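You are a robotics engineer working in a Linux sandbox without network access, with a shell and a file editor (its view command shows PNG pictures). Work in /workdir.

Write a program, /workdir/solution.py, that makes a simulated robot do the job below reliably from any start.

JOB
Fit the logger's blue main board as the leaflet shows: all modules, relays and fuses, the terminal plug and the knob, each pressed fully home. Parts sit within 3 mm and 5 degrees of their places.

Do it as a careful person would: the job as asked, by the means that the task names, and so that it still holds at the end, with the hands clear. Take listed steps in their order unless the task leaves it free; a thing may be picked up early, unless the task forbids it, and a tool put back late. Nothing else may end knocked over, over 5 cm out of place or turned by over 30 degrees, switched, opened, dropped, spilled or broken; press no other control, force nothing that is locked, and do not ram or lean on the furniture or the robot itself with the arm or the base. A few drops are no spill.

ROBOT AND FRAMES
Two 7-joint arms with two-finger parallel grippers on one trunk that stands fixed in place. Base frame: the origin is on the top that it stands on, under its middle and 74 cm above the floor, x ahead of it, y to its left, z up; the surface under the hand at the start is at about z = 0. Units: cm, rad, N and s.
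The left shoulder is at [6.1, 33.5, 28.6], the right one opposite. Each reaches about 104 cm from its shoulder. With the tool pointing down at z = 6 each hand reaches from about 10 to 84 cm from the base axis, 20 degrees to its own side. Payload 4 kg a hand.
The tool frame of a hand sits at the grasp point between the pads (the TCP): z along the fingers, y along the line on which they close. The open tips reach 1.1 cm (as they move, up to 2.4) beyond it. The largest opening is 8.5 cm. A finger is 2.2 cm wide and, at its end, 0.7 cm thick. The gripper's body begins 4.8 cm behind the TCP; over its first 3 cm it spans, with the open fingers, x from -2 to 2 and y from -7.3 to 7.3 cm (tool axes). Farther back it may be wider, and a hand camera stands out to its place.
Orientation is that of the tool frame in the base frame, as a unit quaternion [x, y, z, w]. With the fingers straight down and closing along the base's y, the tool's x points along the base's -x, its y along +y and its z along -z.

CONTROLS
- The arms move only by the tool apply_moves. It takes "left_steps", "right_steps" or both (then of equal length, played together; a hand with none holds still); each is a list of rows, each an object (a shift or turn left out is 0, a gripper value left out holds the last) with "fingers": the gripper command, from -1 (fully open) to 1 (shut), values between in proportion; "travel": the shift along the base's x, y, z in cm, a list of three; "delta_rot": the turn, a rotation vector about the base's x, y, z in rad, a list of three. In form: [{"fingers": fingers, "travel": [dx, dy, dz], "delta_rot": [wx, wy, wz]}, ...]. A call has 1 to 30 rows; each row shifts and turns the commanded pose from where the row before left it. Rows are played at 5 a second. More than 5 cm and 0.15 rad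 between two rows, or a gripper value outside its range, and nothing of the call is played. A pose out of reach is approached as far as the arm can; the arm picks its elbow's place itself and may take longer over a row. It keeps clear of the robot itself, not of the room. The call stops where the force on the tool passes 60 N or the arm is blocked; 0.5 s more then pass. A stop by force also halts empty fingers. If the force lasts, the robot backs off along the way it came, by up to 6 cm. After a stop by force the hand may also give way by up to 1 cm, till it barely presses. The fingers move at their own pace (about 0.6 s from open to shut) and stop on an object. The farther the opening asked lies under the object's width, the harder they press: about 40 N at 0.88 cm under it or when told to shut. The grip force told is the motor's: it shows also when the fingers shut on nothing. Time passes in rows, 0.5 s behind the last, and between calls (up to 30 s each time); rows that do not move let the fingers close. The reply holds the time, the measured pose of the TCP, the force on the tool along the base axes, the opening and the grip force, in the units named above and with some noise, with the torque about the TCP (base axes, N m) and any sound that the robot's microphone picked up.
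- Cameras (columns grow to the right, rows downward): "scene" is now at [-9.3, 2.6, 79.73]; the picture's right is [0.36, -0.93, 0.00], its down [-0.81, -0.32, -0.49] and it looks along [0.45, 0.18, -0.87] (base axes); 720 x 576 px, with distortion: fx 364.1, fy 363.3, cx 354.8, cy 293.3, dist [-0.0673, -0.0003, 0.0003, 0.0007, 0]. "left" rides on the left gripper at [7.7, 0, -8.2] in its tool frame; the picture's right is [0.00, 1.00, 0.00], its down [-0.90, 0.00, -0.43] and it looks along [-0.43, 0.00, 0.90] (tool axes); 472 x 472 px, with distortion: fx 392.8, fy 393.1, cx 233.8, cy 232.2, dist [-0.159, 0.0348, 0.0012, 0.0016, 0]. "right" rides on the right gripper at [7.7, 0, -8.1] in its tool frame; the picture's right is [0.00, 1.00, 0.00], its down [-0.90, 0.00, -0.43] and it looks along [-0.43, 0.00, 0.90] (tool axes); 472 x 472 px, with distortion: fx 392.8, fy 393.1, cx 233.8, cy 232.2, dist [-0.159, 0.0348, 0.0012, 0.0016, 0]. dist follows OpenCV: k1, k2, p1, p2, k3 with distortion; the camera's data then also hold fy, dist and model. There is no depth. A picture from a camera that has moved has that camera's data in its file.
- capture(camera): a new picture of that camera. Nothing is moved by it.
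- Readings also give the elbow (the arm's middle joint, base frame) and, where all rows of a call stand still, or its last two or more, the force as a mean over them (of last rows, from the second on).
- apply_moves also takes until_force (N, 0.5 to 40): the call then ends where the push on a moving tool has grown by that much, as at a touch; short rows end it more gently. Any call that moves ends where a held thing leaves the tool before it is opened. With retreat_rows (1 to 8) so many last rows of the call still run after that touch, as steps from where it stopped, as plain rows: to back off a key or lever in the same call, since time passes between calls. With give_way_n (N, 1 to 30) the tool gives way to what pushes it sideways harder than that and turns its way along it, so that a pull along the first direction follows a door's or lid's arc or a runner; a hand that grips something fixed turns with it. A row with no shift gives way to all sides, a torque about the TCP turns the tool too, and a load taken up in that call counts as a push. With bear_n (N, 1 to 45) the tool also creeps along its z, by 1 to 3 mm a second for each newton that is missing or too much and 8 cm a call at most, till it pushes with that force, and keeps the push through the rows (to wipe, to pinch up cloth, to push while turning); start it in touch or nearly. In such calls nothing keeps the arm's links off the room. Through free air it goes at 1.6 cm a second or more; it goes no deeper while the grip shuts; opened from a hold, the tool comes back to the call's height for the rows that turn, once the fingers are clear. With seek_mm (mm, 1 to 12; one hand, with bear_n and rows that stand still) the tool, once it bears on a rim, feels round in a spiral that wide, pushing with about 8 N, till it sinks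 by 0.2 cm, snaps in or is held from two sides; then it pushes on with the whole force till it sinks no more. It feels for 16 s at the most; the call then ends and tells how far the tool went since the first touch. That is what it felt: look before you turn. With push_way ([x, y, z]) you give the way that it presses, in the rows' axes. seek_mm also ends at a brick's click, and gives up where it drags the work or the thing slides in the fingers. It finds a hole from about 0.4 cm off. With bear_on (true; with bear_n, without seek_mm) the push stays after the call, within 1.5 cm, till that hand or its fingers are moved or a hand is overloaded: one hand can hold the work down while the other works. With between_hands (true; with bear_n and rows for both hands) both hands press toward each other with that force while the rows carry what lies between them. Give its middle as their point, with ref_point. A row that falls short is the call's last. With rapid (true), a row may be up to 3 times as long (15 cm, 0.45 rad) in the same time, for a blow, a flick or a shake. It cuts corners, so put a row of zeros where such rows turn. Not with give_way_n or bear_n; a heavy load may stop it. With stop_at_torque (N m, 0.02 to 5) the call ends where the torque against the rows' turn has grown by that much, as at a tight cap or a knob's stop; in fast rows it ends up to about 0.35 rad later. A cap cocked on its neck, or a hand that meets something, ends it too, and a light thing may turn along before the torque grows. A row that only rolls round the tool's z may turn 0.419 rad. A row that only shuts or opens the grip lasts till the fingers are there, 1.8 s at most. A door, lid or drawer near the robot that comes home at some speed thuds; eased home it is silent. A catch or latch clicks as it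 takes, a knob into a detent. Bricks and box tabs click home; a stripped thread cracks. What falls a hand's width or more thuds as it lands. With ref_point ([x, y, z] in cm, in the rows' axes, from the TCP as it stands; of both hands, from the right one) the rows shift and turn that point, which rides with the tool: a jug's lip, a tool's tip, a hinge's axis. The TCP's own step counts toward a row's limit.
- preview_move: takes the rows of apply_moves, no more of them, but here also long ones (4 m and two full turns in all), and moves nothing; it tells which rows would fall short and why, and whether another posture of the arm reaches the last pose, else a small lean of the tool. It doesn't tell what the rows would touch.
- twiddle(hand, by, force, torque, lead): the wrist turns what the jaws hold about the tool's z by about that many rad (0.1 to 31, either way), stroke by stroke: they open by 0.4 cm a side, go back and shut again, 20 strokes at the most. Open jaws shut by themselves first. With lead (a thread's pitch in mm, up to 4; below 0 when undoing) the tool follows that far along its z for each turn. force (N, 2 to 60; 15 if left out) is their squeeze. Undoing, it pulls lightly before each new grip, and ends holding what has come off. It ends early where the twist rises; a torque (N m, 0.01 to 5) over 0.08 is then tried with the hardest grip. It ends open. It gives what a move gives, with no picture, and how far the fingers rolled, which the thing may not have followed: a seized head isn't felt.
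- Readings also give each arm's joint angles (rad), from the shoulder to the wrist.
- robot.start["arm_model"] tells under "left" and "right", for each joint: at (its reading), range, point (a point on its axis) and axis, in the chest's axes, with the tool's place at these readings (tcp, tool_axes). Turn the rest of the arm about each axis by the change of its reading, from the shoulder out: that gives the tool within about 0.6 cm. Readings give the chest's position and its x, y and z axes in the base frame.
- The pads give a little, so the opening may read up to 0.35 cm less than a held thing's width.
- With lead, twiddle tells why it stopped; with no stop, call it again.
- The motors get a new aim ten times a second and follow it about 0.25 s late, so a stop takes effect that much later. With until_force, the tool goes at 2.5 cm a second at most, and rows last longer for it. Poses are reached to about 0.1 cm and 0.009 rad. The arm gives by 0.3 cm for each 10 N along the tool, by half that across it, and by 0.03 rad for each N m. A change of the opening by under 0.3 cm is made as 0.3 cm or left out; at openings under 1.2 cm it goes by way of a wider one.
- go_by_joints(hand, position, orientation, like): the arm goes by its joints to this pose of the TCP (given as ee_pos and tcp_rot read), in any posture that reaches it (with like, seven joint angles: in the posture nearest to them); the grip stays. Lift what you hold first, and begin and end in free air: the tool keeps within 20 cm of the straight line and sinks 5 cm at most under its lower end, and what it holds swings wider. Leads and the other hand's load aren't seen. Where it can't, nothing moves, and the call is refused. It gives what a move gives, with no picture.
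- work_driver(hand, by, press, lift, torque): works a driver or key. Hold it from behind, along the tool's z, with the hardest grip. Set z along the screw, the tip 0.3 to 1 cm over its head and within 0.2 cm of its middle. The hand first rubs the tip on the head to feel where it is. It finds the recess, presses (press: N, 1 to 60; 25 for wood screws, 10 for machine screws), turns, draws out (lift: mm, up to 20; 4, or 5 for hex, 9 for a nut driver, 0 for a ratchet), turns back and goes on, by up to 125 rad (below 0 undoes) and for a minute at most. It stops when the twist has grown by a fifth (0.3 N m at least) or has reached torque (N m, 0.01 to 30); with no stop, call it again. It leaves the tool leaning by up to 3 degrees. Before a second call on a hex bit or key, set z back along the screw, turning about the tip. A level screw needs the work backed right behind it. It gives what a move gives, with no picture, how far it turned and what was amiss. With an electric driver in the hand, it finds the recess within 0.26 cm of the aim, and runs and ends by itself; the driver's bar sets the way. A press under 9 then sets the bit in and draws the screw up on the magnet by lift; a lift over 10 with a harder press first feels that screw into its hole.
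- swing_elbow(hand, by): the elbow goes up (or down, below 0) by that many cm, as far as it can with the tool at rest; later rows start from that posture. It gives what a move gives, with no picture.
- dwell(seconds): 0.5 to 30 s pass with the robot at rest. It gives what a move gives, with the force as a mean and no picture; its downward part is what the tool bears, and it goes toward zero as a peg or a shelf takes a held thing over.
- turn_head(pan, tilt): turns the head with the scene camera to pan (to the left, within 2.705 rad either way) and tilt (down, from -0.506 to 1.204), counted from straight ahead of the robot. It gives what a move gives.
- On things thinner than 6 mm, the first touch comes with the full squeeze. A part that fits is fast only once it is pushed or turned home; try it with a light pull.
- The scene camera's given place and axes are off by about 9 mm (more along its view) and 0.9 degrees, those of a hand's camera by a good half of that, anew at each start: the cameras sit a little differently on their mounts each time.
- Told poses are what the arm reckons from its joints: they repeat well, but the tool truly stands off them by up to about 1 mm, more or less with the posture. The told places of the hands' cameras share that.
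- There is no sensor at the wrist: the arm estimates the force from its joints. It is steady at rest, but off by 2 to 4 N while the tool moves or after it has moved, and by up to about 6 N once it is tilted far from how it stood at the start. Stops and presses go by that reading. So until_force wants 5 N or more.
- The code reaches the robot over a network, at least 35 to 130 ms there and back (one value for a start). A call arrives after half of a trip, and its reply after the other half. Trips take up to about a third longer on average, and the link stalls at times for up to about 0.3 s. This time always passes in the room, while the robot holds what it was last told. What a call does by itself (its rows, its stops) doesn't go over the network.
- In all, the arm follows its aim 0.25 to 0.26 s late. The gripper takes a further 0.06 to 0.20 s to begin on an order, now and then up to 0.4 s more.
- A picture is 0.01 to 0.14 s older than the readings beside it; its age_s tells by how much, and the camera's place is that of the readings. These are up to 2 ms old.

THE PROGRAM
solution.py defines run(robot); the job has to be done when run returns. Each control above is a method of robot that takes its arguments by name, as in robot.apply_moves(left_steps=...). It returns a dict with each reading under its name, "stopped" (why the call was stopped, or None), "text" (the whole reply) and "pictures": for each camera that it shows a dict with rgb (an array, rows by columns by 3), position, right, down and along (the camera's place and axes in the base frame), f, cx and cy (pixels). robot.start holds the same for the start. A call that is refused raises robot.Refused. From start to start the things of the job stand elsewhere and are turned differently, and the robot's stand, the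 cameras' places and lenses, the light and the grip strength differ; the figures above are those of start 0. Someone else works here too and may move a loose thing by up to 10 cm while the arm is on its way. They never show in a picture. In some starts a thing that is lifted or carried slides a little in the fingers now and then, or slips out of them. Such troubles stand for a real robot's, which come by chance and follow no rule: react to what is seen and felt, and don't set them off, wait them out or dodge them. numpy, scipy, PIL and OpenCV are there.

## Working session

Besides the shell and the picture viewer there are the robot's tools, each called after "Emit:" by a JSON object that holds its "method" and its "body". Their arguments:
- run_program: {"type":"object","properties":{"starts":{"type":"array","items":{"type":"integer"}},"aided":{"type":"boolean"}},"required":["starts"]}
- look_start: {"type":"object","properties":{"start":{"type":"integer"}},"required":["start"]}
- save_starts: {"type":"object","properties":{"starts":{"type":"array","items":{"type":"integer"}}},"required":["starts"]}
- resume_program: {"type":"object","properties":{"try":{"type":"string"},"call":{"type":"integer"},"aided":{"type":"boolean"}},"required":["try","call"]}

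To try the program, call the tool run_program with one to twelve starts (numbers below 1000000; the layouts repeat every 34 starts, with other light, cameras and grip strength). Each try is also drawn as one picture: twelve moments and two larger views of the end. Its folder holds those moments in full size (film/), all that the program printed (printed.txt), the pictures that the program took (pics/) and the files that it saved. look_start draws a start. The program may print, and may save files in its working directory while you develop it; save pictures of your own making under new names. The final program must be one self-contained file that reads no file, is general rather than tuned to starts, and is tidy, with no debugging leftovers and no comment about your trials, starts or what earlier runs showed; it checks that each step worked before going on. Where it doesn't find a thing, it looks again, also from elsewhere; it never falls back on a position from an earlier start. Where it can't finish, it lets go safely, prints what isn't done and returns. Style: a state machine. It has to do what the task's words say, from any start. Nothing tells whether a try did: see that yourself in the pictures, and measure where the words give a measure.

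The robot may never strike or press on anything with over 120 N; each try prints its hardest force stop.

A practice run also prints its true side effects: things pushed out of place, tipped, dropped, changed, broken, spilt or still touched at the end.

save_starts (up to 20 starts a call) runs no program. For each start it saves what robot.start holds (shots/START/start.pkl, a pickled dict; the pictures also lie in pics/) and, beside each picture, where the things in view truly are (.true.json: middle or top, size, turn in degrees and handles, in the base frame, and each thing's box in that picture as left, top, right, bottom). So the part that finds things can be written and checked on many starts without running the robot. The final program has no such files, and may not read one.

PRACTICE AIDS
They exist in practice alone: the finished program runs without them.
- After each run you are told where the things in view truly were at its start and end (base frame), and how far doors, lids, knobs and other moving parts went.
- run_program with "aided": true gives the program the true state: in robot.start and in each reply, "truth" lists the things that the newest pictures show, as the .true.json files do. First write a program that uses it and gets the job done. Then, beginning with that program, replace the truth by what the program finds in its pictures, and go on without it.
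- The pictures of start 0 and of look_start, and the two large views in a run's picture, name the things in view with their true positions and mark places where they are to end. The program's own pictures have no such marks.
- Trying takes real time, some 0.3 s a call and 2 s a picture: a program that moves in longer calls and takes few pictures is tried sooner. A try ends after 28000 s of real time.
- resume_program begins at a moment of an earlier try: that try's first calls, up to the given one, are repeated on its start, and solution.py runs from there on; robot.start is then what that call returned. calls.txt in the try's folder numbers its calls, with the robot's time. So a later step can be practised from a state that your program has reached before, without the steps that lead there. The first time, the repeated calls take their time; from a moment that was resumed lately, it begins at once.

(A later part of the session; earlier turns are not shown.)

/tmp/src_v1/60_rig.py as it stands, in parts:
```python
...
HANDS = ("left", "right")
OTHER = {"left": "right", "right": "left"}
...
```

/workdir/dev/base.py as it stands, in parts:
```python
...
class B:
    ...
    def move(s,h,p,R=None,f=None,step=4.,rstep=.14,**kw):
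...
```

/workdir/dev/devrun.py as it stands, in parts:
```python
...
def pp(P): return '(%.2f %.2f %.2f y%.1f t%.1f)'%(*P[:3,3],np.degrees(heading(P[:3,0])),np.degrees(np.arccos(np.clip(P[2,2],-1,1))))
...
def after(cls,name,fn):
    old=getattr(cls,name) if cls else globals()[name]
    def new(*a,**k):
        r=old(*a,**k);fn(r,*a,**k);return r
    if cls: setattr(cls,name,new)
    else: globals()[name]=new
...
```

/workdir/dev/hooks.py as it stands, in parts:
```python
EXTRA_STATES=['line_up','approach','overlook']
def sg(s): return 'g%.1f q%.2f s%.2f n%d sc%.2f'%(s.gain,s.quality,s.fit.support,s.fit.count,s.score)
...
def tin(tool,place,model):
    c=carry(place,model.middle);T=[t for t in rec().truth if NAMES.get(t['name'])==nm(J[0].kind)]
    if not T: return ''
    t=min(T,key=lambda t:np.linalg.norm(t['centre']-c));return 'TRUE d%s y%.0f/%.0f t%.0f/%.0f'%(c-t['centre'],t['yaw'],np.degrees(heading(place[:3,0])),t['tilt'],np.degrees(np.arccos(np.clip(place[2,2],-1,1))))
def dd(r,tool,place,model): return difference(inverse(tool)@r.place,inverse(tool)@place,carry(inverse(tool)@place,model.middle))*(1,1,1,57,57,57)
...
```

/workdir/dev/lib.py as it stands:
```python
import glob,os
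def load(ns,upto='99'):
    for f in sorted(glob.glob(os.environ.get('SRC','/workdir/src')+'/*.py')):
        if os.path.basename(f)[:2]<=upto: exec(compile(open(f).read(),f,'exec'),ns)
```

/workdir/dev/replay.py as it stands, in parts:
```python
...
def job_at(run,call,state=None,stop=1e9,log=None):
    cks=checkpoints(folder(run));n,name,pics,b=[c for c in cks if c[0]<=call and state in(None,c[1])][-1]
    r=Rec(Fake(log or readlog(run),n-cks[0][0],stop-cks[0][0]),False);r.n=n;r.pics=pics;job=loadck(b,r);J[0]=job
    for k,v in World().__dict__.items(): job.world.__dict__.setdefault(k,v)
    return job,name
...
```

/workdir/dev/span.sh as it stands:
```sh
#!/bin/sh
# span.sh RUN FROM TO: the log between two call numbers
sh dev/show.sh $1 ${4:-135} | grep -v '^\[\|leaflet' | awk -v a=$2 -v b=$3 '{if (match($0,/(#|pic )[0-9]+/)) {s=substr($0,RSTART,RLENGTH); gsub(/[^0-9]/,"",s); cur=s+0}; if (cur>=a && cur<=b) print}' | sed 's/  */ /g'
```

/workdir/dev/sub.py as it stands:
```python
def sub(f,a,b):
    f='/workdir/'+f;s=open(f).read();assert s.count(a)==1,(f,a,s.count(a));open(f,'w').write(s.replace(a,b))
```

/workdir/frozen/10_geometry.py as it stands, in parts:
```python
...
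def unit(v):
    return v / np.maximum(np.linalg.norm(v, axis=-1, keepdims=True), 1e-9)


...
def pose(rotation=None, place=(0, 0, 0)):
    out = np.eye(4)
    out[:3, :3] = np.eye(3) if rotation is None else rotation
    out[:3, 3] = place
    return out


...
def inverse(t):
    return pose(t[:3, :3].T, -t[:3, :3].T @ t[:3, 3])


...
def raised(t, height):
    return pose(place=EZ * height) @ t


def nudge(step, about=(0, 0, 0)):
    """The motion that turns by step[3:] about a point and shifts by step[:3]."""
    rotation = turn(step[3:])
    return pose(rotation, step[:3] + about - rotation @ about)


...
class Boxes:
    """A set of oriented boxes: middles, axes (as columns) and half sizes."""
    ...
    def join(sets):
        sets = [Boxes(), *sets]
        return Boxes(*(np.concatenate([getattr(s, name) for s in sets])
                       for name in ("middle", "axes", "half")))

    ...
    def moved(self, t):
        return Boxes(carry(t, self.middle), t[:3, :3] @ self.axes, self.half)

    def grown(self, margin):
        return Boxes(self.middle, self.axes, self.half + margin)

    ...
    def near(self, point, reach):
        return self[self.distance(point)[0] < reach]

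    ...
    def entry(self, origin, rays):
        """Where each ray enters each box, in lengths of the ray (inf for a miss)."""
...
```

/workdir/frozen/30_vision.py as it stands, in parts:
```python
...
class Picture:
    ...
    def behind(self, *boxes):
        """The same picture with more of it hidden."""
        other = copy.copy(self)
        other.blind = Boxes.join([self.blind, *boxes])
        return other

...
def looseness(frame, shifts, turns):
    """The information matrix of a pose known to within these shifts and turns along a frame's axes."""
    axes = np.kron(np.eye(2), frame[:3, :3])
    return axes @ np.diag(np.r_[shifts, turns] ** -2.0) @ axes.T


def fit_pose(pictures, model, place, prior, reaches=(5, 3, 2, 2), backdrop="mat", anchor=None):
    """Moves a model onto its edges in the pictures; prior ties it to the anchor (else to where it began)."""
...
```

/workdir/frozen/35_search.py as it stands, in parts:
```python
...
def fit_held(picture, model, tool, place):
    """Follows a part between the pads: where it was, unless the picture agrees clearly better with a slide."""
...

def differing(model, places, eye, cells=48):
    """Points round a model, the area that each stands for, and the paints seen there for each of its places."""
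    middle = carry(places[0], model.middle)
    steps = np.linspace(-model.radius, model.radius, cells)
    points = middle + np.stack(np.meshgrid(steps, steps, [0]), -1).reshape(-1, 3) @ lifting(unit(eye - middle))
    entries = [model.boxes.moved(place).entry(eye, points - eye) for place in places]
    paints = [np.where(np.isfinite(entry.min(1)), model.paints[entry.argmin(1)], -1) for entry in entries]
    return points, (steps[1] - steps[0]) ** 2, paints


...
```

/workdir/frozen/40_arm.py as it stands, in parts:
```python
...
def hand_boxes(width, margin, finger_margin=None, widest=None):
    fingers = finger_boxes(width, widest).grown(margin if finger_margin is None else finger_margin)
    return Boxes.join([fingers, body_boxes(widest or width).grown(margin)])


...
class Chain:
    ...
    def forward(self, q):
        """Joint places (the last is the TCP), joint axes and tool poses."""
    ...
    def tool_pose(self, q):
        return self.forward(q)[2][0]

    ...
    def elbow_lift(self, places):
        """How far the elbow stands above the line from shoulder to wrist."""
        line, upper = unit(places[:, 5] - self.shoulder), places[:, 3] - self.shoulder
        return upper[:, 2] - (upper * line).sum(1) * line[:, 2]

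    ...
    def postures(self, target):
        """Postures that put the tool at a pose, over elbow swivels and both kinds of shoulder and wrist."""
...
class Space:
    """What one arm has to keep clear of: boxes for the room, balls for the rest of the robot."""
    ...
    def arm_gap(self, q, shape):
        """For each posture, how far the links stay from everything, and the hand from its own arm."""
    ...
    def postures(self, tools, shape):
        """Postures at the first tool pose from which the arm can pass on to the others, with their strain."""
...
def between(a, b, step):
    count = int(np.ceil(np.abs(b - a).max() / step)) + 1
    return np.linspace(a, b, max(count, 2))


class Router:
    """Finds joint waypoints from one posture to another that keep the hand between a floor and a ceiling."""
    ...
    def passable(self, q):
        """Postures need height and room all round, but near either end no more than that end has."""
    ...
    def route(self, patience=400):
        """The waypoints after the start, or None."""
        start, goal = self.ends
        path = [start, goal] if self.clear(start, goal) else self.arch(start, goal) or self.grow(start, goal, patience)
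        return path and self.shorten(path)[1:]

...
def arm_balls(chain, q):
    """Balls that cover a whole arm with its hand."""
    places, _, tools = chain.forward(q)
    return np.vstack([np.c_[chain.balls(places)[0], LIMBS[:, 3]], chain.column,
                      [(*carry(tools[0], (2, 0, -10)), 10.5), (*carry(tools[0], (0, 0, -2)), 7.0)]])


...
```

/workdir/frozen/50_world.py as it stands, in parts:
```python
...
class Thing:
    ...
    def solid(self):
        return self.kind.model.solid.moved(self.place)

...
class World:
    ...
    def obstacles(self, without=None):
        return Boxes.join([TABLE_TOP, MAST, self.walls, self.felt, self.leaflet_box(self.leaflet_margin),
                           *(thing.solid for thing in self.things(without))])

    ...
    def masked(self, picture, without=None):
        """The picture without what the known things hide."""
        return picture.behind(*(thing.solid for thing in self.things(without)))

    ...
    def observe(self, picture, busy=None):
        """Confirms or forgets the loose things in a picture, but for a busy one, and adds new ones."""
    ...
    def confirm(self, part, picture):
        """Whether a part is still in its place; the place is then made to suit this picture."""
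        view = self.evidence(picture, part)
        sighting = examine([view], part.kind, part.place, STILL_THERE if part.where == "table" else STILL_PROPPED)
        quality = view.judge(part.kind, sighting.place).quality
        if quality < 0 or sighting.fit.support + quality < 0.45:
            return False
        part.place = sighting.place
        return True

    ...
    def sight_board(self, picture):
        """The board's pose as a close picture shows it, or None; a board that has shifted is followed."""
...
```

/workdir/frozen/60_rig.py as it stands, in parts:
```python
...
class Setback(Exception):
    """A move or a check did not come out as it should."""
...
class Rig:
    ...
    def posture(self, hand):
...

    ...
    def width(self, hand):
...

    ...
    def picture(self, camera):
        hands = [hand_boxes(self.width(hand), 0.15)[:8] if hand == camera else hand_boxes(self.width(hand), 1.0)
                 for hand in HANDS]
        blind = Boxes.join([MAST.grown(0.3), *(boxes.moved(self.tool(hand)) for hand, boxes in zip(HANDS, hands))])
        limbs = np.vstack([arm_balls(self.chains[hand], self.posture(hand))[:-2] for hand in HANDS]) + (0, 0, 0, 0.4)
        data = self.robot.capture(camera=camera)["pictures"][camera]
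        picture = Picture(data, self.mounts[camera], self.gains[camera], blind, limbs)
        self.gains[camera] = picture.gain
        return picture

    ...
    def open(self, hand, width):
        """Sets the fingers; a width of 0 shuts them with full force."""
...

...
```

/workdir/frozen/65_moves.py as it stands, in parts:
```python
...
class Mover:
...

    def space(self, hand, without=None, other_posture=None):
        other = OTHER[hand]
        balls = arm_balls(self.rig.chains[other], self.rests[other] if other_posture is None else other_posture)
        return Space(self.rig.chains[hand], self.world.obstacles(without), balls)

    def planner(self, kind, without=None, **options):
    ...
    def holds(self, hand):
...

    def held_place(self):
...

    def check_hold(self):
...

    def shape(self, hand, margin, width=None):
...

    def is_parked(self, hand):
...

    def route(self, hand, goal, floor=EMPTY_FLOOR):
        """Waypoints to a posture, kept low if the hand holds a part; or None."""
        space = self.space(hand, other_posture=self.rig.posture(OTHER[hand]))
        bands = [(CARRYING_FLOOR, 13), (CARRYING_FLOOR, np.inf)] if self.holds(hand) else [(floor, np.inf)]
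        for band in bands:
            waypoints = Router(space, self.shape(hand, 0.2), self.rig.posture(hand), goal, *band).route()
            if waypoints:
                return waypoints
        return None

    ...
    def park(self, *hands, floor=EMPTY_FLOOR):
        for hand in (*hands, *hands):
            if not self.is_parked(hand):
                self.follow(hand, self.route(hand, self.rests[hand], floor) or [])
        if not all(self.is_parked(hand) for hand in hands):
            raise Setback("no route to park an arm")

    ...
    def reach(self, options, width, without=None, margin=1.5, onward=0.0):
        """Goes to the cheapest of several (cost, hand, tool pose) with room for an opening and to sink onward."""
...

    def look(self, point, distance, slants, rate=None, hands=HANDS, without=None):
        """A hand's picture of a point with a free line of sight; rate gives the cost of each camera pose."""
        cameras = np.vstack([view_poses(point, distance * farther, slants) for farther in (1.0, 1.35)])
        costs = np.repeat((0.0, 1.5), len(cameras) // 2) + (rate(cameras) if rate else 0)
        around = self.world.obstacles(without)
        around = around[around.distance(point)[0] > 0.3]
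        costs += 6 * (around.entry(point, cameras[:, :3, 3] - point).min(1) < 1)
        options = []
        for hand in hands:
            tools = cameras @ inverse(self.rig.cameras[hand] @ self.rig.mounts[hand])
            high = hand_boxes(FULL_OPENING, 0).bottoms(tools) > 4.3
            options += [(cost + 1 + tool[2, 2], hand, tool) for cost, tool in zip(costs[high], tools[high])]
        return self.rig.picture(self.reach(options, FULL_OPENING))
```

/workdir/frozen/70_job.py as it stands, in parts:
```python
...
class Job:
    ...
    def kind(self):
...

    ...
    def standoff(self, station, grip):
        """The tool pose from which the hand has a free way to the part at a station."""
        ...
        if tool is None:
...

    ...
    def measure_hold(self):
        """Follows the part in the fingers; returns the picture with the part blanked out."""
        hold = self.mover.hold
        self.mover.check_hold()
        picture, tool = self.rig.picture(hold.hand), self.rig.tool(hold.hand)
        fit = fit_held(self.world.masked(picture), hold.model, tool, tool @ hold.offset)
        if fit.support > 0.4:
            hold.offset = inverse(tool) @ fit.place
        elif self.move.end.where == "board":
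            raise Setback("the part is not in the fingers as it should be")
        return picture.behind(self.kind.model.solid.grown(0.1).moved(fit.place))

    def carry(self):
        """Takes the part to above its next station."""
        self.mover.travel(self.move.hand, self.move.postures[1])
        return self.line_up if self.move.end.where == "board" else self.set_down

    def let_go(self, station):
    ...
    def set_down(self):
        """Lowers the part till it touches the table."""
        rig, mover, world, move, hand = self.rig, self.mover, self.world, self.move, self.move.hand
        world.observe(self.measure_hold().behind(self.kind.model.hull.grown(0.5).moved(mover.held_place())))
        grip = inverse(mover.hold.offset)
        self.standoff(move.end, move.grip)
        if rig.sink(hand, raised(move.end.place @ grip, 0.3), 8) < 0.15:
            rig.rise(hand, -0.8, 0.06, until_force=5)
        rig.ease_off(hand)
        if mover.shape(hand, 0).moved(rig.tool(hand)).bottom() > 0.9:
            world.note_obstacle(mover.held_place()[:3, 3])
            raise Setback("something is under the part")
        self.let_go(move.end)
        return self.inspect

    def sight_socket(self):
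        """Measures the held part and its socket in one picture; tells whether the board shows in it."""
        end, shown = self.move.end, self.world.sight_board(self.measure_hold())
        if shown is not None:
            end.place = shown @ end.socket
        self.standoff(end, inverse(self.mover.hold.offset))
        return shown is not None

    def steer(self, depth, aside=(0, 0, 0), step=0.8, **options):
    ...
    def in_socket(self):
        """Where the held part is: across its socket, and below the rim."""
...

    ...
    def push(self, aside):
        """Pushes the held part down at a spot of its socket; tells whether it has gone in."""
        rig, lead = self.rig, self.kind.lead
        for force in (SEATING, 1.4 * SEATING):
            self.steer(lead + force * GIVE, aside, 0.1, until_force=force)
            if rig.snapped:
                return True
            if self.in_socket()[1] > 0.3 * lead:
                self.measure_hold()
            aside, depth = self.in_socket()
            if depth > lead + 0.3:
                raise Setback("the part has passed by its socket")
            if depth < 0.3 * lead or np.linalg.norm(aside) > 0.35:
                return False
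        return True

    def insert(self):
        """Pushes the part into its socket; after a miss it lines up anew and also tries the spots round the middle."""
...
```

```bash
cd /workdir && cat src/10_geometry* | sed -n 1,165p; cat dev/sub.py dev/use_dev.sh dev/res.sh; sed -n 1,200p dev/devrun.py
```

```text
# ---------------------------------------------------------------------------- geometry

EX, EY, EZ = np.eye(3)
EIGHTHS = np.arange(8) * np.pi / 4
CORNERS = np.array(list(itertools.product((-1.0, 1.0), repeat=3)))


def unit(v):
    return v / np.maximum(np.linalg.norm(v, axis=-1, keepdims=True), 1e-9)


def turn(vector):
    return Rotation.from_rotvec(vector).as_matrix()


def turn_vector(matrix):
    return Rotation.from_matrix(matrix).as_rotvec()


def pose(rotation=None, place=(0, 0, 0)):
    out = np.eye(4)
    out[:3, :3] = np.eye(3) if rotation is None else rotation
    out[:3, 3] = place
    return out


def flat_pose(x, y, yaw, z=0.0):
    return pose(turn(EZ * yaw), (x, y, z))


def inverse(t):
    return pose(t[:3, :3].T, -t[:3, :3].T @ t[:3, 3])


def carry(t, points):
    return np.asarray(points, float) @ t[:3, :3].T + t[:3, 3]


def raised(t, height):
    return pose(place=EZ * height) @ t


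def nudge(step, about=(0, 0, 0)):
    """The motion that turns by step[3:] about a point and shifts by step[:3]."""
    rotation = turn(step[3:])
    return pose(rotation, step[:3] + about - rotation @ about)


def difference(a, b, about=(0, 0, 0)):
    """The step that nudge() needs to bring pose b onto pose a."""
    motion = a @ inverse(b)
    return np.r_[carry(motion, about) - about, turn_vector(motion[:3, :3])]


def lifting(direction):
    """The least rotation that makes a direction point up."""
    axis = np.cross(direction, EZ)
    return turn((unit(axis) if np.linalg.norm(axis) > 1e-6 else EX) * np.arccos(np.clip(direction[2], -1, 1)))


def heading(v):
    return np.arctan2(v[1], v[0])


def flattened(t):
    return flat_pose(*t[:2, 3], heading(t[:3, 0]))


def level(angle):
    return np.array([np.cos(angle), np.sin(angle), 0.0])


class Boxes:
    """A set of oriented boxes: middles, axes (as columns) and half sizes."""

    def __init__(self, middle=(), axes=(), half=()):
        self.middle = np.reshape(middle, (-1, 3)).astype(float)
        self.axes = np.reshape(axes, (-1, 3, 3)).astype(float)
        self.half = np.reshape(half, (-1, 3)).astype(float)

    @staticmethod
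    def of(spans):
        """Boxes along the axes, each given as (x0, x1, y0, y1, z0, z1)."""
        spans = np.reshape(spans, (-1, 3, 2))
        return Boxes(spans.mean(2), [np.eye(3)] * len(spans), np.ptp(spans, axis=2) / 2)

    @staticmethod
    def join(sets):
        sets = [Boxes(), *sets]
        return Boxes(*(np.concatenate([getattr(s, name) for s in sets])
                       for name in ("middle", "axes", "half")))

    def __len__(self):
        return len(self.middle)

    def __getitem__(self, which):
        return Boxes(self.middle[which], self.axes[which], self.half[which])

    def moved(self, t):
        return Boxes(carry(t, self.middle), t[:3, :3] @ self.axes, self.half)

    def grown(self, margin):
        return Boxes(self.middle, self.axes, self.half + margin)

    def corners(self):
        return self.middle[:, None] + (CORNERS * self.half[:, None]) @ self.axes.transpose(0, 2, 1)

    def bottom(self):
        return (self.middle[:, 2] - (np.abs(self.axes[:, 2]) * self.half).sum(1)).min()

    def bottoms(self, poses):
        """The height of the lowest corner for each pose of the set."""
        return (poses[:, 2, :3] @ self.corners().reshape(-1, 3).T).min(1) + poses[:, 2, 3]

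    def near(self, point, reach):
        return self[self.distance(point)[0] < reach]

    def _along_axes(self, vectors):
        vectors = np.reshape(vectors, (-1, 3))
        return (vectors @ self.axes.transpose(1, 0, 2).reshape(3, -1)).reshape(len(vectors), len(self), 3)

    def local(self, points):
        """Each point in the frame of each box."""
        return self._along_axes(points) - np.einsum("bi,bij->bj", self.middle, self.axes)

    def distance(self, points):
        """Signed distance of each point from each box."""
        x, y, z = np.moveaxis(np.abs(self.local(points)) - self.half, 2, 0)
        outside = np.sqrt(np.maximum(x, 0) ** 2 + np.maximum(y, 0) ** 2 + np.maximum(z, 0) ** 2)
        return outside + np.minimum(np.maximum(np.maximum(x, y), z), 0)

    def entry(self, origin, rays):
        """Where each ray enters each box, in lengths of the ray (inf for a miss)."""
        start, rate = self.local(origin), 1 / (self._along_axes(rays) + 1e-12)
        centre, reach = -start * rate, self.half * np.abs(rate)
        first, last = np.moveaxis(centre - reach, 2, 0), np.moveaxis(centre + reach, 2, 0)
        near = np.maximum(np.maximum(first[0], first[1]), first[2])
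        far = np.minimum(np.minimum(last[0], last[1]), last[2])
        return np.where((near <= far) & (near > 0), near, np.inf)

    def separation(self, other):
        """Pair by pair, the widest gap along any separating axis (below 0: they overlap)."""
        r = self.axes.transpose(0, 2, 1) @ other.axes
        t = np.einsum("ni,nij->nj", other.middle - self.middle, self.axes)
        a, b, size = self.half, other.half, np.abs(r)
        own = np.abs(t) - a - np.einsum("nij,nj->ni", size, b)
        theirs = np.abs(np.einsum("ni,nij->nj", t, r)) - b - np.einsum("nij,ni->nj", size, a)
        i, j = [1, 2, 0], [2, 0, 1]
        across = (np.abs(t[:, j, None] * r[:, i] - t[:, i, None] * r[:, j])
                  - a[:, i, None] * size[:, j] - a[:, j, None] * size[:, i]
                  - b[:, None, i] * size[:, :, j] - b[:, None, j] * size[:, :, i])
        length = np.sqrt(np.maximum(1 - r * r, 1e-12))
        across = np.where(length > 0.05, across / length, -np.inf)
        return np.hstack([own, theirs, across.reshape(-1, 9)]).max(1)

    def clearance(self, poses, shape, enough=1.0):
        """For each pose of another set of boxes, how far it stays from these (at most enough)."""
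        rotations, origins = poses[:, :3, :3], poses[:, :3, 3]
        placed = Boxes(shape.middle @ rotations.transpose(0, 2, 1) + origins[:, None],
                       rotations[:, None] @ shape.axes, np.tile(shape.half, (len(poses), 1)))
        gap = np.full(len(placed), float(enough))
        theirs, mine = np.nonzero(self.distance(placed.middle) < np.linalg.norm(placed.half, axis=1)[:, None] + enough)
        if len(mine):
            np.minimum.at(gap, theirs, placed[theirs].separation(self[mine]))
        return gap.reshape(len(poses), -1).min(1)
def sub(f,a,b):
    f='/workdir/'+f;s=open(f).read();assert s.count(a)==1,(f,a,s.count(a));open(f,'w').write(s.replace(a,b))
# use_dev.sh ["DROP dict"] [seed]
rm -rf /workdir/frozen; cp -r /workdir/src /workdir/frozen
printf 'import sys,os\nos.environ["SRC"]="/workdir/frozen"\nos.environ["DROP"]="%s"\nos.environ["SEED"]="%s"\nsys.path.insert(0,"/workdir/dev")\nfrom devrun import run\n' "${1:-None}" "${2:-0}" > /workdir/solution.py
#!/bin/sh
# res.sh RUNFOLDER CALL STATE ["python edit lines"]
rm -rf /workdir/frozen; cp -r /workdir/src /workdir/frozen
cat > /workdir/solution.py <<X
import sys,os;sys.path.insert(0,'/workdir/dev');os.environ['SRC']='/workdir/frozen'
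from devrun import *
import devrun
def edit(job):
    for k,v in World().__dict__.items(): job.world.__dict__.setdefault(k,v)
    $4
def run(robot):
    devrun.T0=time.time();resume(robot,'/workdir/runs/$1',$2,'$3',edit)
X
"""dev wrapper: logs states, records replies (log.pkl), checkpoints; replay offline with dev/replay.py"""
import sys,os,pickle,time,io,traceback,re,json
sys.path.insert(0,'/workdir/dev')
import lib;lib.load(globals())
np.set_printoptions(precision=2,suppress=True,linewidth=220)
NAMES={'display module':'display','controller module':'controller','red driver module':'driver','purple shunt module':'shunt','orange relay':'relay','red blade fuse':'red fuse','blue blade fuse':'blue fuse','green terminal plug':'plug','silver knob':'knob','fuse stand':'stand','blue main board':'board','logger leaflet':'leaflet'}
KN={id(v):k for k,v in KINDS.items()};KN[id(BOARD_KIND)]='board'
def nm(k): return KN[id(k)]
def pp(P): return '(%.2f %.2f %.2f y%.1f t%.1f)'%(*P[:3,3],np.degrees(heading(P[:3,0])),np.degrees(np.arccos(np.clip(P[2,2],-1,1))))
class Rec:
    """wraps the robot"""
    def __init__(s,r,keep=True):
        s.r=r;s.start=r.start;s.Refused=r.Refused;s.n=0;s.pics=0;s.t=r.start.get('time',0);s.truth={};s.f=open('log.pkl','wb') if keep else None;s.put(('start',{},r.start));s.real=0
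    def put(s,x):
        if s.f: pickle.dump(x,s.f);s.f.flush()
    def __getattr__(s,name):
        def f(**kw):
            s.n+=1;t0=time.time()
            try: o=getattr(s.r,name)(**kw)
            except s.Refused as e: s.put((name,kw,str(e)));raise
            finally: s.real+=time.time()-t0
            o=dict(o);s.put((name,kw,o));s.t=o.get('time',s.t);s.pics=s.n if name=='capture' else s.pics
            if o.get('stopped'): print('     #%d %s STOP %s'%(s.n,name,o['stopped'].replace('the force on the tool changed by as much as was asked','FORCE').replace("; the commanded pose now lies on the row's line, as far along as the tool got",'')[:200]))
            if o.get('heard'): print('     #%d heard %s'%(s.n,o['heard']))
            if name=='capture' and o.get('truth'): s.truth=o['truth']
            return o
        return f
class P(pickle.Pickler):
    def persistent_id(s,o):
        if isinstance(o,Kind): return nm(o)
        if isinstance(o,Rec): return 'robot'
        if isinstance(o,Picture):
            if not hasattr(o,'file'):
                o.file=os.path.abspath('kept_%d.pkl'%rec().n);pickle.dump({k:v.astype(np.float16) if k in('rgb','smooth') else v for k,v in o.__dict__.items()},open(o.file,'wb'))
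            return o.file
def loadck(b,robot):
    class U(pickle.Unpickler):
        def persistent_load(s,k):
            if k.endswith('.pkl'):
                p=Picture.__new__(Picture);p.__dict__={a:v.astype(np.float32) if a in('rgb','smooth') else v for a,v in pickle.load(open(k,'rb')).items()};return p
            return robot if k=='robot' else BOARD_KIND if k=='board' else KINDS[k]
    return U(io.BytesIO(b)).load()
def after(cls,name,fn):
    old=getattr(cls,name) if cls else globals()[name]
    def new(*a,**k):
        r=old(*a,**k);fn(r,*a,**k);return r
    if cls: setattr(cls,name,new)
    else: globals()[name]=new
J=[None]
def rec(): return J[0].rig.robot
def tru(kind,place):
    c=carry(place,kind.model.middle);T=[t for t in rec().truth if NAMES.get(t['name'])==nm(kind)]
    if not T: return ''
    t=min(T,key=lambda t:np.linalg.norm(t['centre']-c));return ' TRUE d%s y%.0f t%.0f'%(c-t['centre'],t['yaw'],t['tilt'])
exec(open('/workdir/dev/hooks.py').read())
STATES=['survey','calibrate','take_stock','next_step','find','inspect','plan','pick','carry','set_down','insert','press','verify','recover','final_check','finish']
STATES+=[n for n in EXTRA_STATES if hasattr(Job,n)]
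CK=[]
def wrap(name):
    old=getattr(Job,name)
    def new(s):
        r=s.rig.robot;J[0]=s
        print('[%s] step %s #%d pic %d t %.0f real %.0f (robot %.0f)'%(name,s.step,r.n,r.pics,r.t,time.time()-T0,r.real),flush=True)
        if r.f:
            tb=s.world.table
            if tb is not None: pics=tb.__dict__.pop('pictures',None)
            b=io.BytesIO();P(b).dump(s)
            if tb is not None and pics: tb.pictures=pics
            pickle.dump((r.n,name,r.pics,b.getvalue()),open('ck.pkl','ab'))
        try: return old(s)
        except Setback as e: print('  !! SETBACK in %s step %s #%d: %s'%(name,s.step,r.n,str(e)[:200]));SB.append((s.step,name,str(e)[:50]));raise
    new.__name__=name;setattr(Job,name,new)
SB=[]
for n in STATES: wrap(n)
T0=time.time()
job_run=run
SO=[None]
def summary(r):
    sys.stdout.close();sys.stdout=SO[0];print(*[l[:150] for l in open('log.txt').read().split('\n')[-3:] if l[:1] not in ' ['],end='')
    print('SUMMARY calls %d pics %d t %.0f real %.0f (robot %.0f) fitted %d setbacks %s'%(r.n,r.pics,r.t,time.time()-T0,r.real,len(J[0].world.fitted),' '.join('%s:%s:%s x%d;'%(a,b,c[-16:],SB.count((a,b,c))) for a,b,c in list(dict.fromkeys(SB))[:12])))
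def run(robot):
    global T0;T0=time.time();SB.clear()
    r=Rec(robot);SO[0]=sys.stdout;sys.stdout=open('log.txt','w')
    try: job_run(r)
    except Exception: traceback.print_exc(file=sys.stdout)
    summary(r)
def checkpoints(folder):
    f=open(folder+'/ck.pkl','rb');out=[]
    while True:
        try: out.append(pickle.load(f))
        except EOFError: return out
def resume(robot,folder,call,state=None,edit=None):
    n,name,pics,b=[c for c in checkpoints(folder) if c[0]==call and state in(None,c[1])][0]
    r=Rec(robot);r.n=n;r.pics=pics;job=loadck(b,r);J[0]=job
    SO[0]=sys.stdout;sys.stdout=open('log.txt','w')
    if edit: edit(job)
    job.survey=getattr(job,name) if name!='survey' else job.survey
    try: job.run()
    except Exception: traceback.print_exc(file=sys.stdout)
    summary(r)
def attach(robot,folder,call,state=None):
    n,name,pics,b=[c for c in checkpoints('/workdir/runs/'+folder) if c[0]==call and state in(None,c[1])][0]
    r=Rec(robot);r.n=n;r.pics=pics;job=loadck(b,r);J[0]=job
    return job,name
def true_of(name,near=None):
    T=[t for t in rec().truth if NAMES.get(t['name'])==name]
    return None if not T else T[0] if near is None else min(T,key=lambda t:np.linalg.norm(t['centre']-near))
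```

```bash
cd /workdir && cat src/20_things*
```

```text
# ---------------------------------------------------------------------------- the things of the job
# A part's frame has the board's axes when it is fitted, with the origin under its tongues.

TONGUE, DECK, SOCKET_TOP = 0.8, 1.8, 2.7
CARD_TOP = TONGUE + 0.16
HALF_TURN = flat_pose(0, 0, np.pi)

# Keyed pairs of tongues: half their spacing, the length of the one at +y, the length of the other.
KEYS = {"display": (1.35, 4.1, 2.4), "controller": (1.2, 4.8, 3.3), "driver": (1.45, 2.6, 1.6),
        "shunt": (1.05, 2.0, 1.1), "relay": (0.64, 2.0, 1.2)}
PLUG_TONGUES = ((-0.56, 0.97), (0.76, 0.57))
PLUG_POLES = (-0.85, -0.283, 0.283, 0.85)

# The leaflet's steps in their order: the kind of part and its place on the board.
STEPS = (("display", -6.2, 3.8), ("controller", -6.6, -1.4), ("driver", 1.4, 3.8), ("shunt", 0.8, -1.4),
         ("relay", 7.2, 4.2), ("relay", 7.2, -0.2), ("red fuse", -8.6, -5.4), ("blue fuse", -4.6, -5.4),
         ("plug", 0.8, -5.3), ("knob", 7.6, -4.4))


def decal(paint, x, y, length, depth, height):
    return block(paint, x, y, length, depth, height - 0.01, height + 0.003)


def socket(paint, x, y, length, depth, low, high, rim):
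    return [block(paint, x, y, length, depth, low, high),
            decal("hole", x, y, length - 2 * rim, depth - 2 * rim, high)]


def tongues(name):
    spacing, *lengths = KEYS[name]
    return [block("black", 0, y, length, 0.44, 0, TONGUE) for y, length in zip((spacing, -spacing), lengths)]


def module(name, paint, length, depth, *fittings):
    spacing, *lengths = KEYS[name]
    pins = [decal("solder", 0, y, row - 0.1, 0.15, CARD_TOP) for y, row in zip((spacing, -spacing), lengths)]
    return Model([*tongues(name), block(paint, 0, 0, length, depth, TONGUE, CARD_TOP), *pins, *fittings])


def fuse(paint):
    return Model([*(block("steel", x, 0, 0.52, 0.07, 0, 0.65) for x in (-0.46, 0.46)),
                  block(paint, 0, 0, 1.85, 0.41, 0.65, 1.7), block(paint, 0, 0, 1.92, 0.47, 1.7, 1.9)], 0.08)


def main_board():
    pieces = [block("steel", 0, 0, 24.4, 15.4, 0, 0.6), block("board", 0, 0, 22.0, 13.4, DECK - 0.16, DECK)]
    pieces += [drum("steel", x, y, 0.52, DECK, DECK + 0.12, 3) for x in (-10.52, 10.52) for y in (-6.22, 6.22)]
    for name, x, y in STEPS:
        if name in KEYS:
            spacing, *lengths = KEYS[name]
            for side, length in zip((spacing, -spacing), lengths):
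                pieces += socket("black", x, y + side, length + 0.48, 0.93, DECK, SOCKET_TOP, 0.18)
        elif name == "plug":
            for side, length in PLUG_TONGUES:
                pieces += socket("green", x + side, y, length + 0.44, 1.22, DECK, SOCKET_TOP, 0.14)
        elif name == "knob":
            pieces += [block("steel", x, y, 1.3, 1.3, DECK, 2.48), drum("steel", x, y, 0.6, 2.48, 4.3, 3)]
        else:
            pieces += socket("white", x, y, 2.06, 0.75, DECK, SOCKET_TOP, 0.28)
    return Model(pieces, 0.25)


@dataclass
class Clasp:
    """A block of a part that the pads can hold by its faces across z; a rough one only encloses the part."""
    frame: np.ndarray
    half: np.ndarray
    dislike: float
    rough: bool = False

    @property
    def width(self):
        return 2 * self.half[2]


def clasp(axis, x, y, length, depth, low, high, dislike=0.0, yaw=0.0):
    half = np.array([length, depth, high - low]) / 2
    order = [(axis + 1) % 3, (axis + 2) % 3, axis]
    return Clasp(pose(turn(EZ * yaw)[:, order], (x, y, (low + high) / 2)), half[order], dislike)


def rough_clasps(model, place):
    """Upright blocks round a part as it lies, in all directions; those in line with its own axes are liked best."""
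    first = heading(place[:3, np.abs(place[2, :3]).argmin()])
    for yaw in first + np.arange(12) * np.pi / 12:
        axes = place[:3, :3].T @ turn(EZ * yaw)[:, [1, 2, 0]]
        corners = model.solid.corners().reshape(-1, 3) @ axes
        low, high = corners.min(0), corners.max(0)
        if high[2] - low[2] < 7.2:
            slant = np.arccos(min(np.abs(axes[:, 2]).max(), 1))
            yield Clasp(pose(axes, axes @ (low + high) / 2), (high - low) / 2, 2 + 8 * slant, True)


class Kind:
    """A kind of thing. Twins are the turns that change nothing, the double is one that is easily mistaken.

    Its origin is at the height home when it is fitted, and lead above that when it first meets its socket.
    The margin is what the fingers keep from everything else while they hold it.
    """

    def __init__(self, model, clasps=(), symmetry=1, double=EZ, home=2.0, lead=0.7, margin=0.17):
        self.model, self.clasps, self.home, self.lead, self.margin = model, clasps, home, lead, margin
        self.double = None if double is None else nudge(np.r_[0, 0, 0, double * np.pi], model.middle)
        self.twins = [flat_pose(0, 0, 2 * np.pi * k / symmetry) for k in range(symmetry)]
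        self.sides = []
        for up in model.resting_sides():
            if all(up @ twin[:3, :3] @ other < 0.97 for other in self.sides for twin in self.twins):
                self.sides.append(up)
        self.all_sides = np.array([twin[:3, :3] @ side for side in self.sides for twin in self.twins])
        self.telling = [paint for paint in np.unique(model.paints) if PAINTS[paint] not in DULL_PAINTS]

    def nearest_side(self, ups):
        return self.all_sides[(ups @ self.all_sides.T).argmax(-1)]

    def landing(self, ups):
        """For directions that point up when the thing is let go on a table, those that do once it has toppled."""
        corners = self.model.solid.corners().reshape(-1, 3) - self.model.weight
        for step in np.linspace(0.12, 0.02, 40):
            foot = corners[(ups @ corners.T).argmin(1)]
            ups = unit(ups + step * unit(foot - ups * (foot * ups).sum(1, keepdims=True)))
        return self.nearest_side(ups)


def module_kind(name, paint, length, depth, fittings, grip_block, dislikes):
    spacing, long, short = KEYS[name]
    clasps = [clasp(axis, *grip_block, dislike) for axis, dislike in enumerate(dislikes)]
    clasps += [clasp(1, 0, 0, short, 2 * spacing + 0.44, 0, TONGUE, 1.0),
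               clasp(0, 0, spacing, long, 0.44, 0, TONGUE, 1.5)]
    return Kind(module(name, paint, length, depth, *fittings), clasps)


def fuse_kind(paint):
    """At its ends a fuse is held by the body alone: on the cap, which stands proud, it would twist."""
    clasps = [clasp(0, 0, 0, 1.8, 0.41, 0.65, 1.55), clasp(1, 0, 0, 1.9, 0.44, 0.65, 1.9),
              clasp(2, 0, 0, 1.9, 0.44, 0, 1.9, 3.0)]
    return Kind(fuse(paint), clasps, symmetry=2, double=None, home=2.1, lead=0.6, margin=0.06)


BOARD = main_board()
KINDS = {
    "display": module_kind(
        "display", "laminate", 8.0, 3.6,
        [block("black", 0, 0, 7.08, 2.36, CARD_TOP, 1.86), decal("screen", 0, 0, 6.42, 1.53, 1.86)],
        (0, 0, 7.08, 2.36, CARD_TOP, 1.86), (1.0, 0.0)),
    "controller": module_kind(
        "controller", "pine", 6.2, 3.0,
        [block("steel", -0.6, 0, 3.0, 1.7, CARD_TOP, 1.75), block("steel", 2.68, 0, 0.84, 0.9, CARD_TOP, 1.28),
         drum("red", -2.63, 0.29, 0.38, CARD_TOP, 1.17, 2)],
        (-0.6, 0, 3.0, 1.7, CARD_TOP, 1.75), (1.0, 0.0)),
    "driver": module_kind(
        "driver", "wine", 3.6, 3.6,
        [block("black", -0.39, 0, 2.2, 2.0, CARD_TOP, 1.25),
         *(block("black", -1.415 + 0.41 * k, 0, 0.15, 2.0, 1.25, 2.68) for k in range(6)),
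         *(drum("navy", 1.25, y, 0.77, CARD_TOP, 2.02, 3) for y in (-0.49, 0.49)),
         *(drum("steel", 1.25, y, 0.57, 2.01, 2.04, 3) for y in (-0.49, 0.49))],
        (-0.39, 0, 2.2, 2.0, CARD_TOP, 2.68), (1.0, 0.0)),
    "shunt": module_kind(
        "shunt", "violet", 3.0, 2.8, [block("white", -0.2, 0, 2.2, 1.2, CARD_TOP, 1.95)],
        (-0.2, 0, 2.2, 1.2, CARD_TOP, 1.95), (0.0, 0.8)),
    "relay": Kind(
        Model([*tongues("relay"), block("black", 0, 0, 2.78, 2.16, TONGUE, 1.2),
               block("orange", 0, 0, 2.78, 2.16, 1.2, 3.87), decal("white", 0, 0.67, 1.7, 0.36, 3.87)]),
        [*(clasp(axis, 0, 0, 2.78, 2.16, TONGUE, 3.87) for axis in (0, 1)), clasp(2, 0, 0, 1.2, 1.7, 0, 3.87, 2.0)]),
    "red fuse": fuse_kind("red"),
    "blue fuse": fuse_kind("blue"),
    "plug": Kind(
        Model([*(block("green", x, 0, length, 0.79, 0, TONGUE) for x, length in PLUG_TONGUES),
               block("green", 0, 0, 2.39, 1.47, TONGUE, 2.27),
               *(drum("steel", x, 0.18, 0.36, 2.26, 2.285, 2) for x in PLUG_POLES),
               *(block("black", x, -0.732, 0.32, 0.013, 1.25, 1.6) for x in PLUG_POLES)], 0.1),
        [*(clasp(axis, 0, 0, 2.39, 1.47, TONGUE, 2.27) for axis in (0, 1)), clasp(2, 0, 0, 2.0, 0.79, 0, 2.27, 2.0)]),
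    "knob": Kind(
        Model([drum("mirror", 0, 0, 2.0, 0, 1.65, 6), drum("steel", 0, 0, 1.93, 1.65, 1.68, 6),
               drum("hole", 0, 0, 0.65, -0.003, 0.01, 2)], 0.1),
        [clasp(1, 0, 0, 0.6, 2.02, 0, 1.68, 0.0, yaw) for yaw in np.arange(6) * np.pi / 6],
        symmetry=12, double=EX, home=3.0, lead=1.3),
    "stand": Kind(
        Model([block("grey", 0, 0, 4.4, 7.58, 0, 0.3),
               *(piece for y in (-2, 2) for piece in socket("grey", 0, y, 2.15, 0.85, 0.3, 1.2, 0.3))], 0.2),
        symmetry=2, double=None),
}
BOARD_KIND = Kind(BOARD)
BOARD_KIND.sides, BOARD_KIND.telling = [EZ], [PAINTS.index("board")]
SEATS = [flat_pose(x, y, 0, KINDS[name].home) for name, x, y in STEPS]


@lru_cache(None)
def assembled(steps):
    """The board with the parts of these steps on it; its long edges, which cast shadows, count for little."""
    parts = [(paint, boxes.moved(SEATS[step])) for step in steps for paint, boxes in KINDS[STEPS[step][0]].model.pieces]
    return Model(BOARD.pieces + parts, 0.14, 8)
```

```bash
cd /workdir && cat > /tmp/e.py <<'X'
import sys;sys.path.insert(0,'/workdir/dev')
from sub import sub
sub('src/50_world.py','''        if quality < 0 or sighting.fit.support + quality < 0.45:
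            return False
''','''        if sighting.fit.support < 0.5 and (quality < 0 or sighting.fit.support + quality < 0.45):
            return False
''')
sub('src/60_rig.py','''        hands = [hand_boxes(self.width(hand), 0.15)[:8] if hand == camera else hand_boxes(self.width(hand), 1.0)
                 for hand in HANDS]''','''        hands = [hand_boxes(self.width(hand), 0.15)[:8] if hand == camera else hand_boxes(self.width(hand), 1.0, 0.2)
                 for hand in HANDS]''')
sub('src/65_moves.py','''    def space(self, hand, without=None, other_posture=None):
        other = OTHER[hand]
        balls = arm_balls(self.rig.chains[other], self.rests[other] if other_posture is None else other_posture)
        return Space(self.rig.chains[hand], self.world.obstacles(without), balls)
''','''    def space(self, hand, without=None, as_is=False):
        """The room for an arm, with the other one as it is, or else parked or on its way down with a part."""
        other, chains = OTHER[hand], self.rig.chains
        balls = arm_balls(chains[other], self.rig.posture(other) if as_is or self.holds(other) else self.rests[other])
        if self.holds(other) and not as_is:
            balls = np.vstack([balls + (0, 0, -depth, 0.5) for depth in np.linspace(0, STANDOFF, 3)])
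        return Space(chains[hand], self.world.obstacles(without), balls)
''')
sub('src/65_moves.py','''        space = self.space(hand, other_posture=self.rig.posture(OTHER[hand]))
''','''        space = self.space(hand, as_is=True)
''')
sub('src/65_moves.py','''        for hand in (*hands, *hands):
            if not self.is_parked(hand):''','''        hands = [hand for hand in hands if not self.holds(hand)]
        for hand in 2 * hands:
            if not self.is_parked(hand):''')
sub('src/65_moves.py','''    def look(self, point, distance, slants, rate=None, hands=HANDS, without=None):
        """A hand's picture of a point with a free line of sight; rate gives the cost of each camera pose."""
''','''    def face(self, point, distance, slants, rate=None, hands=HANDS, without=None):
        """Gives a hand's camera a free line of sight to a point; rate gives the cost of each camera pose."""
''')
sub('src/65_moves.py','''        return self.rig.picture(self.reach(options, FULL_OPENING))
''','''        return self.reach(options, FULL_OPENING)

    def look(self, *view, **options):
        return self.rig.picture(self.face(*view, **options))

    def watch(self, place):
        """Lets the free hand face the held part's way to a place, across the line of sight of the hand that holds it."""
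        hand, model, rig = self.hold.hand, self.hold.part.kind.model, self.rig
        place = raised(place, self.hold.part.kind.lead + 0.8)
        tool, middle, points = place @ inverse(self.hold.offset), carry(place, model.middle), carry(place, model.points)
        screen = Boxes.join([self.world.obstacles(), model.boxes.grown(-0.003).moved(place),
                             hand_boxes(rig.width(hand), 1.0, 0.2).moved(tool)]).near(middle, 20)
        own_line = unit((tool @ rig.cameras[hand])[:3, 3] - middle)

        def rate(cameras):
            eyes = cameras[::8, :3, 3]
            worth = np.array([(screen.entry(eye, points - eye).min(1) > 1).sum() for eye in eyes])
            worth = worth * (1 - (unit(eyes - middle) @ own_line) ** 2)
            return np.repeat(6 * (1 - worth / worth.max()), 8)

        self.face(middle, 24, (0.85, 1.05, 1.25), rate, (OTHER[hand],))
''')
sub('src/35_search.py','''def differing(''','''def fit_watched(pictures, model, tool, place):
    """Fits a part between the pads in two pictures; the first one leaves open how far along its sight it is."""
    def fit(start, reaches):
        return fit_pose(pictures, model, start, looseness(tool, (0.3, 0.1, 0.3), (0.01, 0.1, 0.01)), reaches, None)

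    middle = carry(place, model.middle)
    along = unit(middle - pictures[0].eye)
    starts = [nudge(np.r_[along * shift, tool[:3, 1] * swing], middle) @ place
              for shift in (0, -0.35, 0.35, -0.7, 0.7) for swing in (0, -0.18, 0.18)]
    rough = sorted((fit(start, (5, 3)) for start in starts), key=lambda found: -found.count)
    return max((fit(found.place, (3, 2, 2)) for found in rough[:3]), key=lambda found: found.count)


def differing(''')
sub('src/70_job.py','''        """Follows the part in the fingers; returns the picture with the part blanked out."""
        hold = self.mover.hold
        self.mover.check_hold()
        picture, tool = self.rig.picture(hold.hand), self.rig.tool(hold.hand)
        fit = fit_held(self.world.masked(picture), hold.model, tool, tool @ hold.offset)
        if fit.support > 0.4:
            hold.offset = inverse(tool) @ fit.place
        elif self.move.end.where == "board":
            raise Setback("the part is not in the fingers as it should be")
        return picture.behind(self.kind.model.solid.grown(0.1).moved(fit.place))
''','''        """Follows the part in the fingers; returns the hand's picture and whether the part shows in it."""
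        hold = self.mover.hold
        self.mover.check_hold()
        picture, tool = self.rig.picture(hold.hand), self.rig.tool(hold.hand)
        fit = fit_held(self.world.masked(picture), hold.model, tool, tool @ hold.offset)
        if fit.support > 0.4:
            hold.offset = inverse(tool) @ fit.place
        return picture, fit.support > 0.4

    def without_part(self, picture, margin):
        return picture.behind(self.kind.model.solid.grown(margin).moved(self.mover.held_place()))
''')
sub('src/70_job.py','''        return self.line_up if self.move.end.where == "board" else self.set_down
''','''        return self.watch if self.move.end.where == "board" else self.set_down

    def watch(self):
        """Brings the free hand's camera to the side of the socket, if there is room for it."""
        with suppress(Unreachable):
            self.mover.watch(self.move.end.place)
        return self.line_up
''')
sub('src/70_job.py','''        world.observe(self.measure_hold().behind(self.kind.model.hull.grown(0.5).moved(mover.held_place())))
        grip = inverse(mover.hold.offset)
        self.standoff(move.end, move.grip)
''','''        world.observe(self.without_part(self.measure_hold()[0], 0.6))
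        grip = inverse(mover.hold.offset)
        self.standoff(move.end, move.grip)
''')
sub('src/70_job.py','''        """Measures the held part and its socket in one picture; tells whether the board shows in it."""
        end, shown = self.move.end, self.world.sight_board(self.measure_hold())
        if shown is not None:
            end.place = shown @ end.socket
        self.standoff(end, inverse(self.mover.hold.offset))
        return shown is not None
''','''        """Measures the held part and its socket in the same pictures; tells whether the board shows in them."""
        rig, world, end, hold = self.rig, self.world, self.move.end, self.mover.hold
        own, held = self.measure_hold()
        boards = [world.sight_board(self.without_part(own, 0.1))]
        if boards[0] is not None:
            end.place = boards[0] @ end.socket
        if not self.mover.is_parked(OTHER[hold.hand]):
            side, tool = rig.picture(OTHER[hold.hand]), rig.tool(hold.hand)
            boards.append(world.sight_board(self.without_part(side, 0.5)))
            if boards[1] is not None:
                side.pose = end.place @ inverse(boards[1] @ end.socket) @ side.pose
                fit = fit_watched([world.masked(own), world.masked(side)], self.kind.model, tool, tool @ hold.offset)
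                if fit.support > 0.4:
                    held, hold.offset = True, inverse(tool) @ fit.place
        if not held:
            raise Setback("the part is not in the fingers as it should be")
        self.standoff(end, inverse(hold.offset))
        return any(board is not None for board in boards)
''')
sub('src/70_job.py','''            if self.in_socket()[1] > 0.3 * lead:
                self.measure_hold()
''','''            if self.in_socket()[1] > 0.3 * lead:
                self.sight_socket()
''')
sub('dev/hooks.py',"EXTRA_STATES=['line_up','approach','overlook']","EXTRA_STATES=['line_up','approach','overlook','watch']")
open('/workdir/dev/hooks.py','a').write('''
after(None,'fit_watched',lambda r,p,m,tool,place:print('   watched',dd(r,tool,place,m),'sup %.2f n %d pic %d'%(r.support,r.count,rec().pics),tin(tool,r.place,m)))
''')
X
python3 /tmp/e.py; cat src/00_head.py; sh dev/span.sh 021_start1 321 337
```

```text
"""Fits the logger's main board in the order of its leaflet.

The head camera finds the table, the leaflet, the board and the loose parts. The hand
cameras are calibrated on the board and then measure each part on the table, in the
fingers and in its socket, by fitting box models to the edges in the picture. A planner
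with its own kinematics picks arm, grip and route, and sets a part down in between where
it has to be turned upright or passed to the other arm. A state machine (Job) drives it.

Lengths are in cm, angles in rad; poses are 4 x 4 matrices in the base frame.
"""
import copy
import itertools
from dataclasses import dataclass, replace
from functools import lru_cache

import cv2
import numpy as np
from scipy.ndimage import distance_transform_edt
from scipy.spatial import ConvexHull
from scipy.spatial.transform import Rotation
 measure relay (21.82 -12.38 0.94 y67.1 t89.7) g60.6 q0.81 s0.62 n334 sc0.72 lead 3.55 TRUE d[ 0.1 -0.04 -0.15] y67 t90 pic 321
 settle table (21.82 -12.35 1.07 y67.2 t90.0) TRUE d[ 0.1 -0. -0.03] y67 t90
 plan right w2.78 25l>65h board (21.31 10.36 2.00 y93.0 t0.0) cost 6.9
 confirm True (21.79 -12.37 0.94 y66.6 t90.0) TRUE d[ 0.07 -0.04 -0.16] y67 t90 pic 325
 #329 shut w 2.81 F [0.5, 2.9, 1.1]
 gripped [-0.05 0. 0. 0.06 0.27 0.19] sup 0.62 n 98 marks 160 pic 330 TRUE d[ 0.02 0.06 -0.14] y67/66 t90/90
 !! SETBACK in carry step 4 #331: no route for the arm
```

```bash
cd /workdir && export OMP_NUM_THREADS=1 OPENBLAS_NUM_THREADS=1 && python3 - <<'X'
import sys;sys.path.insert(0,'/workdir/dev')
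from sub import sub
sub('src/00_head.py','import itertools\n','import itertools\nfrom contextlib import suppress\n')
X
cat > /tmp/t.py <<'X'
import sys;sys.path.insert(0,'/workdir/dev')
from replay import *
job,name=job_at('21_1',331,'carry')
m=job.mover;h=job.move.hand;q0=job.rig.posture(h);q1=job.move.postures[1]
print(q0,q1,pp(job.rig.tool(h)),pp(job.rig.chains[h].tool_pose(q1)))
sp=m.space(h,as_is=True);sh=m.shape(h,.2)
R=Router(sp,sh,q0,q1,CARRYING_FLOOR);print(R.wanting,R.end_heights,sp.gap(R.ends,sh),sp.arm_gap(R.ends,sh),job.rig.chains[h].elbow_lift(job.rig.chains[h].forward(R.ends)[0]))
L=between(q0,q1,.1);print(sp.gap(L,sh),R.passable(L)*1,job.rig.chains[h].elbow_lift(job.rig.chains[h].forward(L)[0]))
for k in range(4):
    t=time.time();r=R.route();print(r and len(r),time.time()-t)
X
python3 /tmp/t.py; grep -n -B3 -A1 'refused' runs/021_start12/log.txt runs/020_start2/log.txt | cut -c1-400
```

```text
[ 0.74  0.55  0.42  2.21 -0.67  0.9  -0.2 ] [ 2.53  1.21  1.01  1.89  0.28  0.68 -2.04] (24.71 -13.60 8.21 y-23.4 t155.0) (19.17 10.24 10.84 y3.0 t115.0)
[0. 0.] [5.36 7.64] [1. 1.] [10.21  0.3 ] [29.47 17.52]
[ 1.    1.    1.    1.    0.96  0.23 -0.33 -0.72 -0.92 -0.93 -0.77 -0.9  -2.03 -5.63 -8.52 -5.57 -4.22 -2.88 -1.14  1.  ] [1 0 0 0 0 0 0 0 0 0 0 0 0 0 0 0 0 0 0 1] [29.47 29.37 29.21 28.98 28.69 28.34 27.92 27.45 26.91 26.32 25.66 24.95 24.19 23.38 22.51 21.6  20.64 19.64 18.6  17.52]
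None 1.390244960784912
None 1.3446478843688965
4 0.9181332588195801
None 1.3568000793457031
runs/021_start12/log.txt-349-     #542 shut w 1.85 F [-0.2, -2.6, 1.3]
runs/021_start12/log.txt-350-   gripped [ 0.03  0.14  0.03 -0.22 -0.    0.25] sup 0.73 n 76 marks 104 pic 543 TRUE d[ 0.17 -0.08 -0.16] y-49/-49 t89/88
runs/021_start12/log.txt-351-[carry] step 7 #544 pic 543 t 1015 real 511 (robot 388)
runs/021_start12/log.txt:352:  !! SETBACK in carry step 7 #545: go_by_joints was refused: it found no way there; nothing moved
runs/021_start12/log.txt-353-[recover] step 7 #545 pic 543 t 1015 real 511 (robot 388)
--
runs/020_start2/log.txt-25-   + knob (31.51 -30.08 0.00 y70.7 t0.0) TRUE d[-0.09  0.02 -0.06] y145 t0 pic 61
runs/020_start2/log.txt-26-   + controller (11.39 21.95 -0.00 y-136.5 t0.0) TRUE d[-0.01  0.05 -0.03] y-137 t0 pic 63
runs/020_start2/log.txt-27-   + red fuse (16.43 6.03 0.19 y117.5 t88.4) TRUE d[-0.03  0.07  0.01] y117 t88 pic 63
runs/020_start2/log.txt:28:  !! SETBACK in take_stock step None #76: go_by_joints was refused: it found no way there; nothing moved
runs/020_start2/log.txt-29-[take_stock] step None #76 pic 73 t 192 real 124 (robot 57)
```

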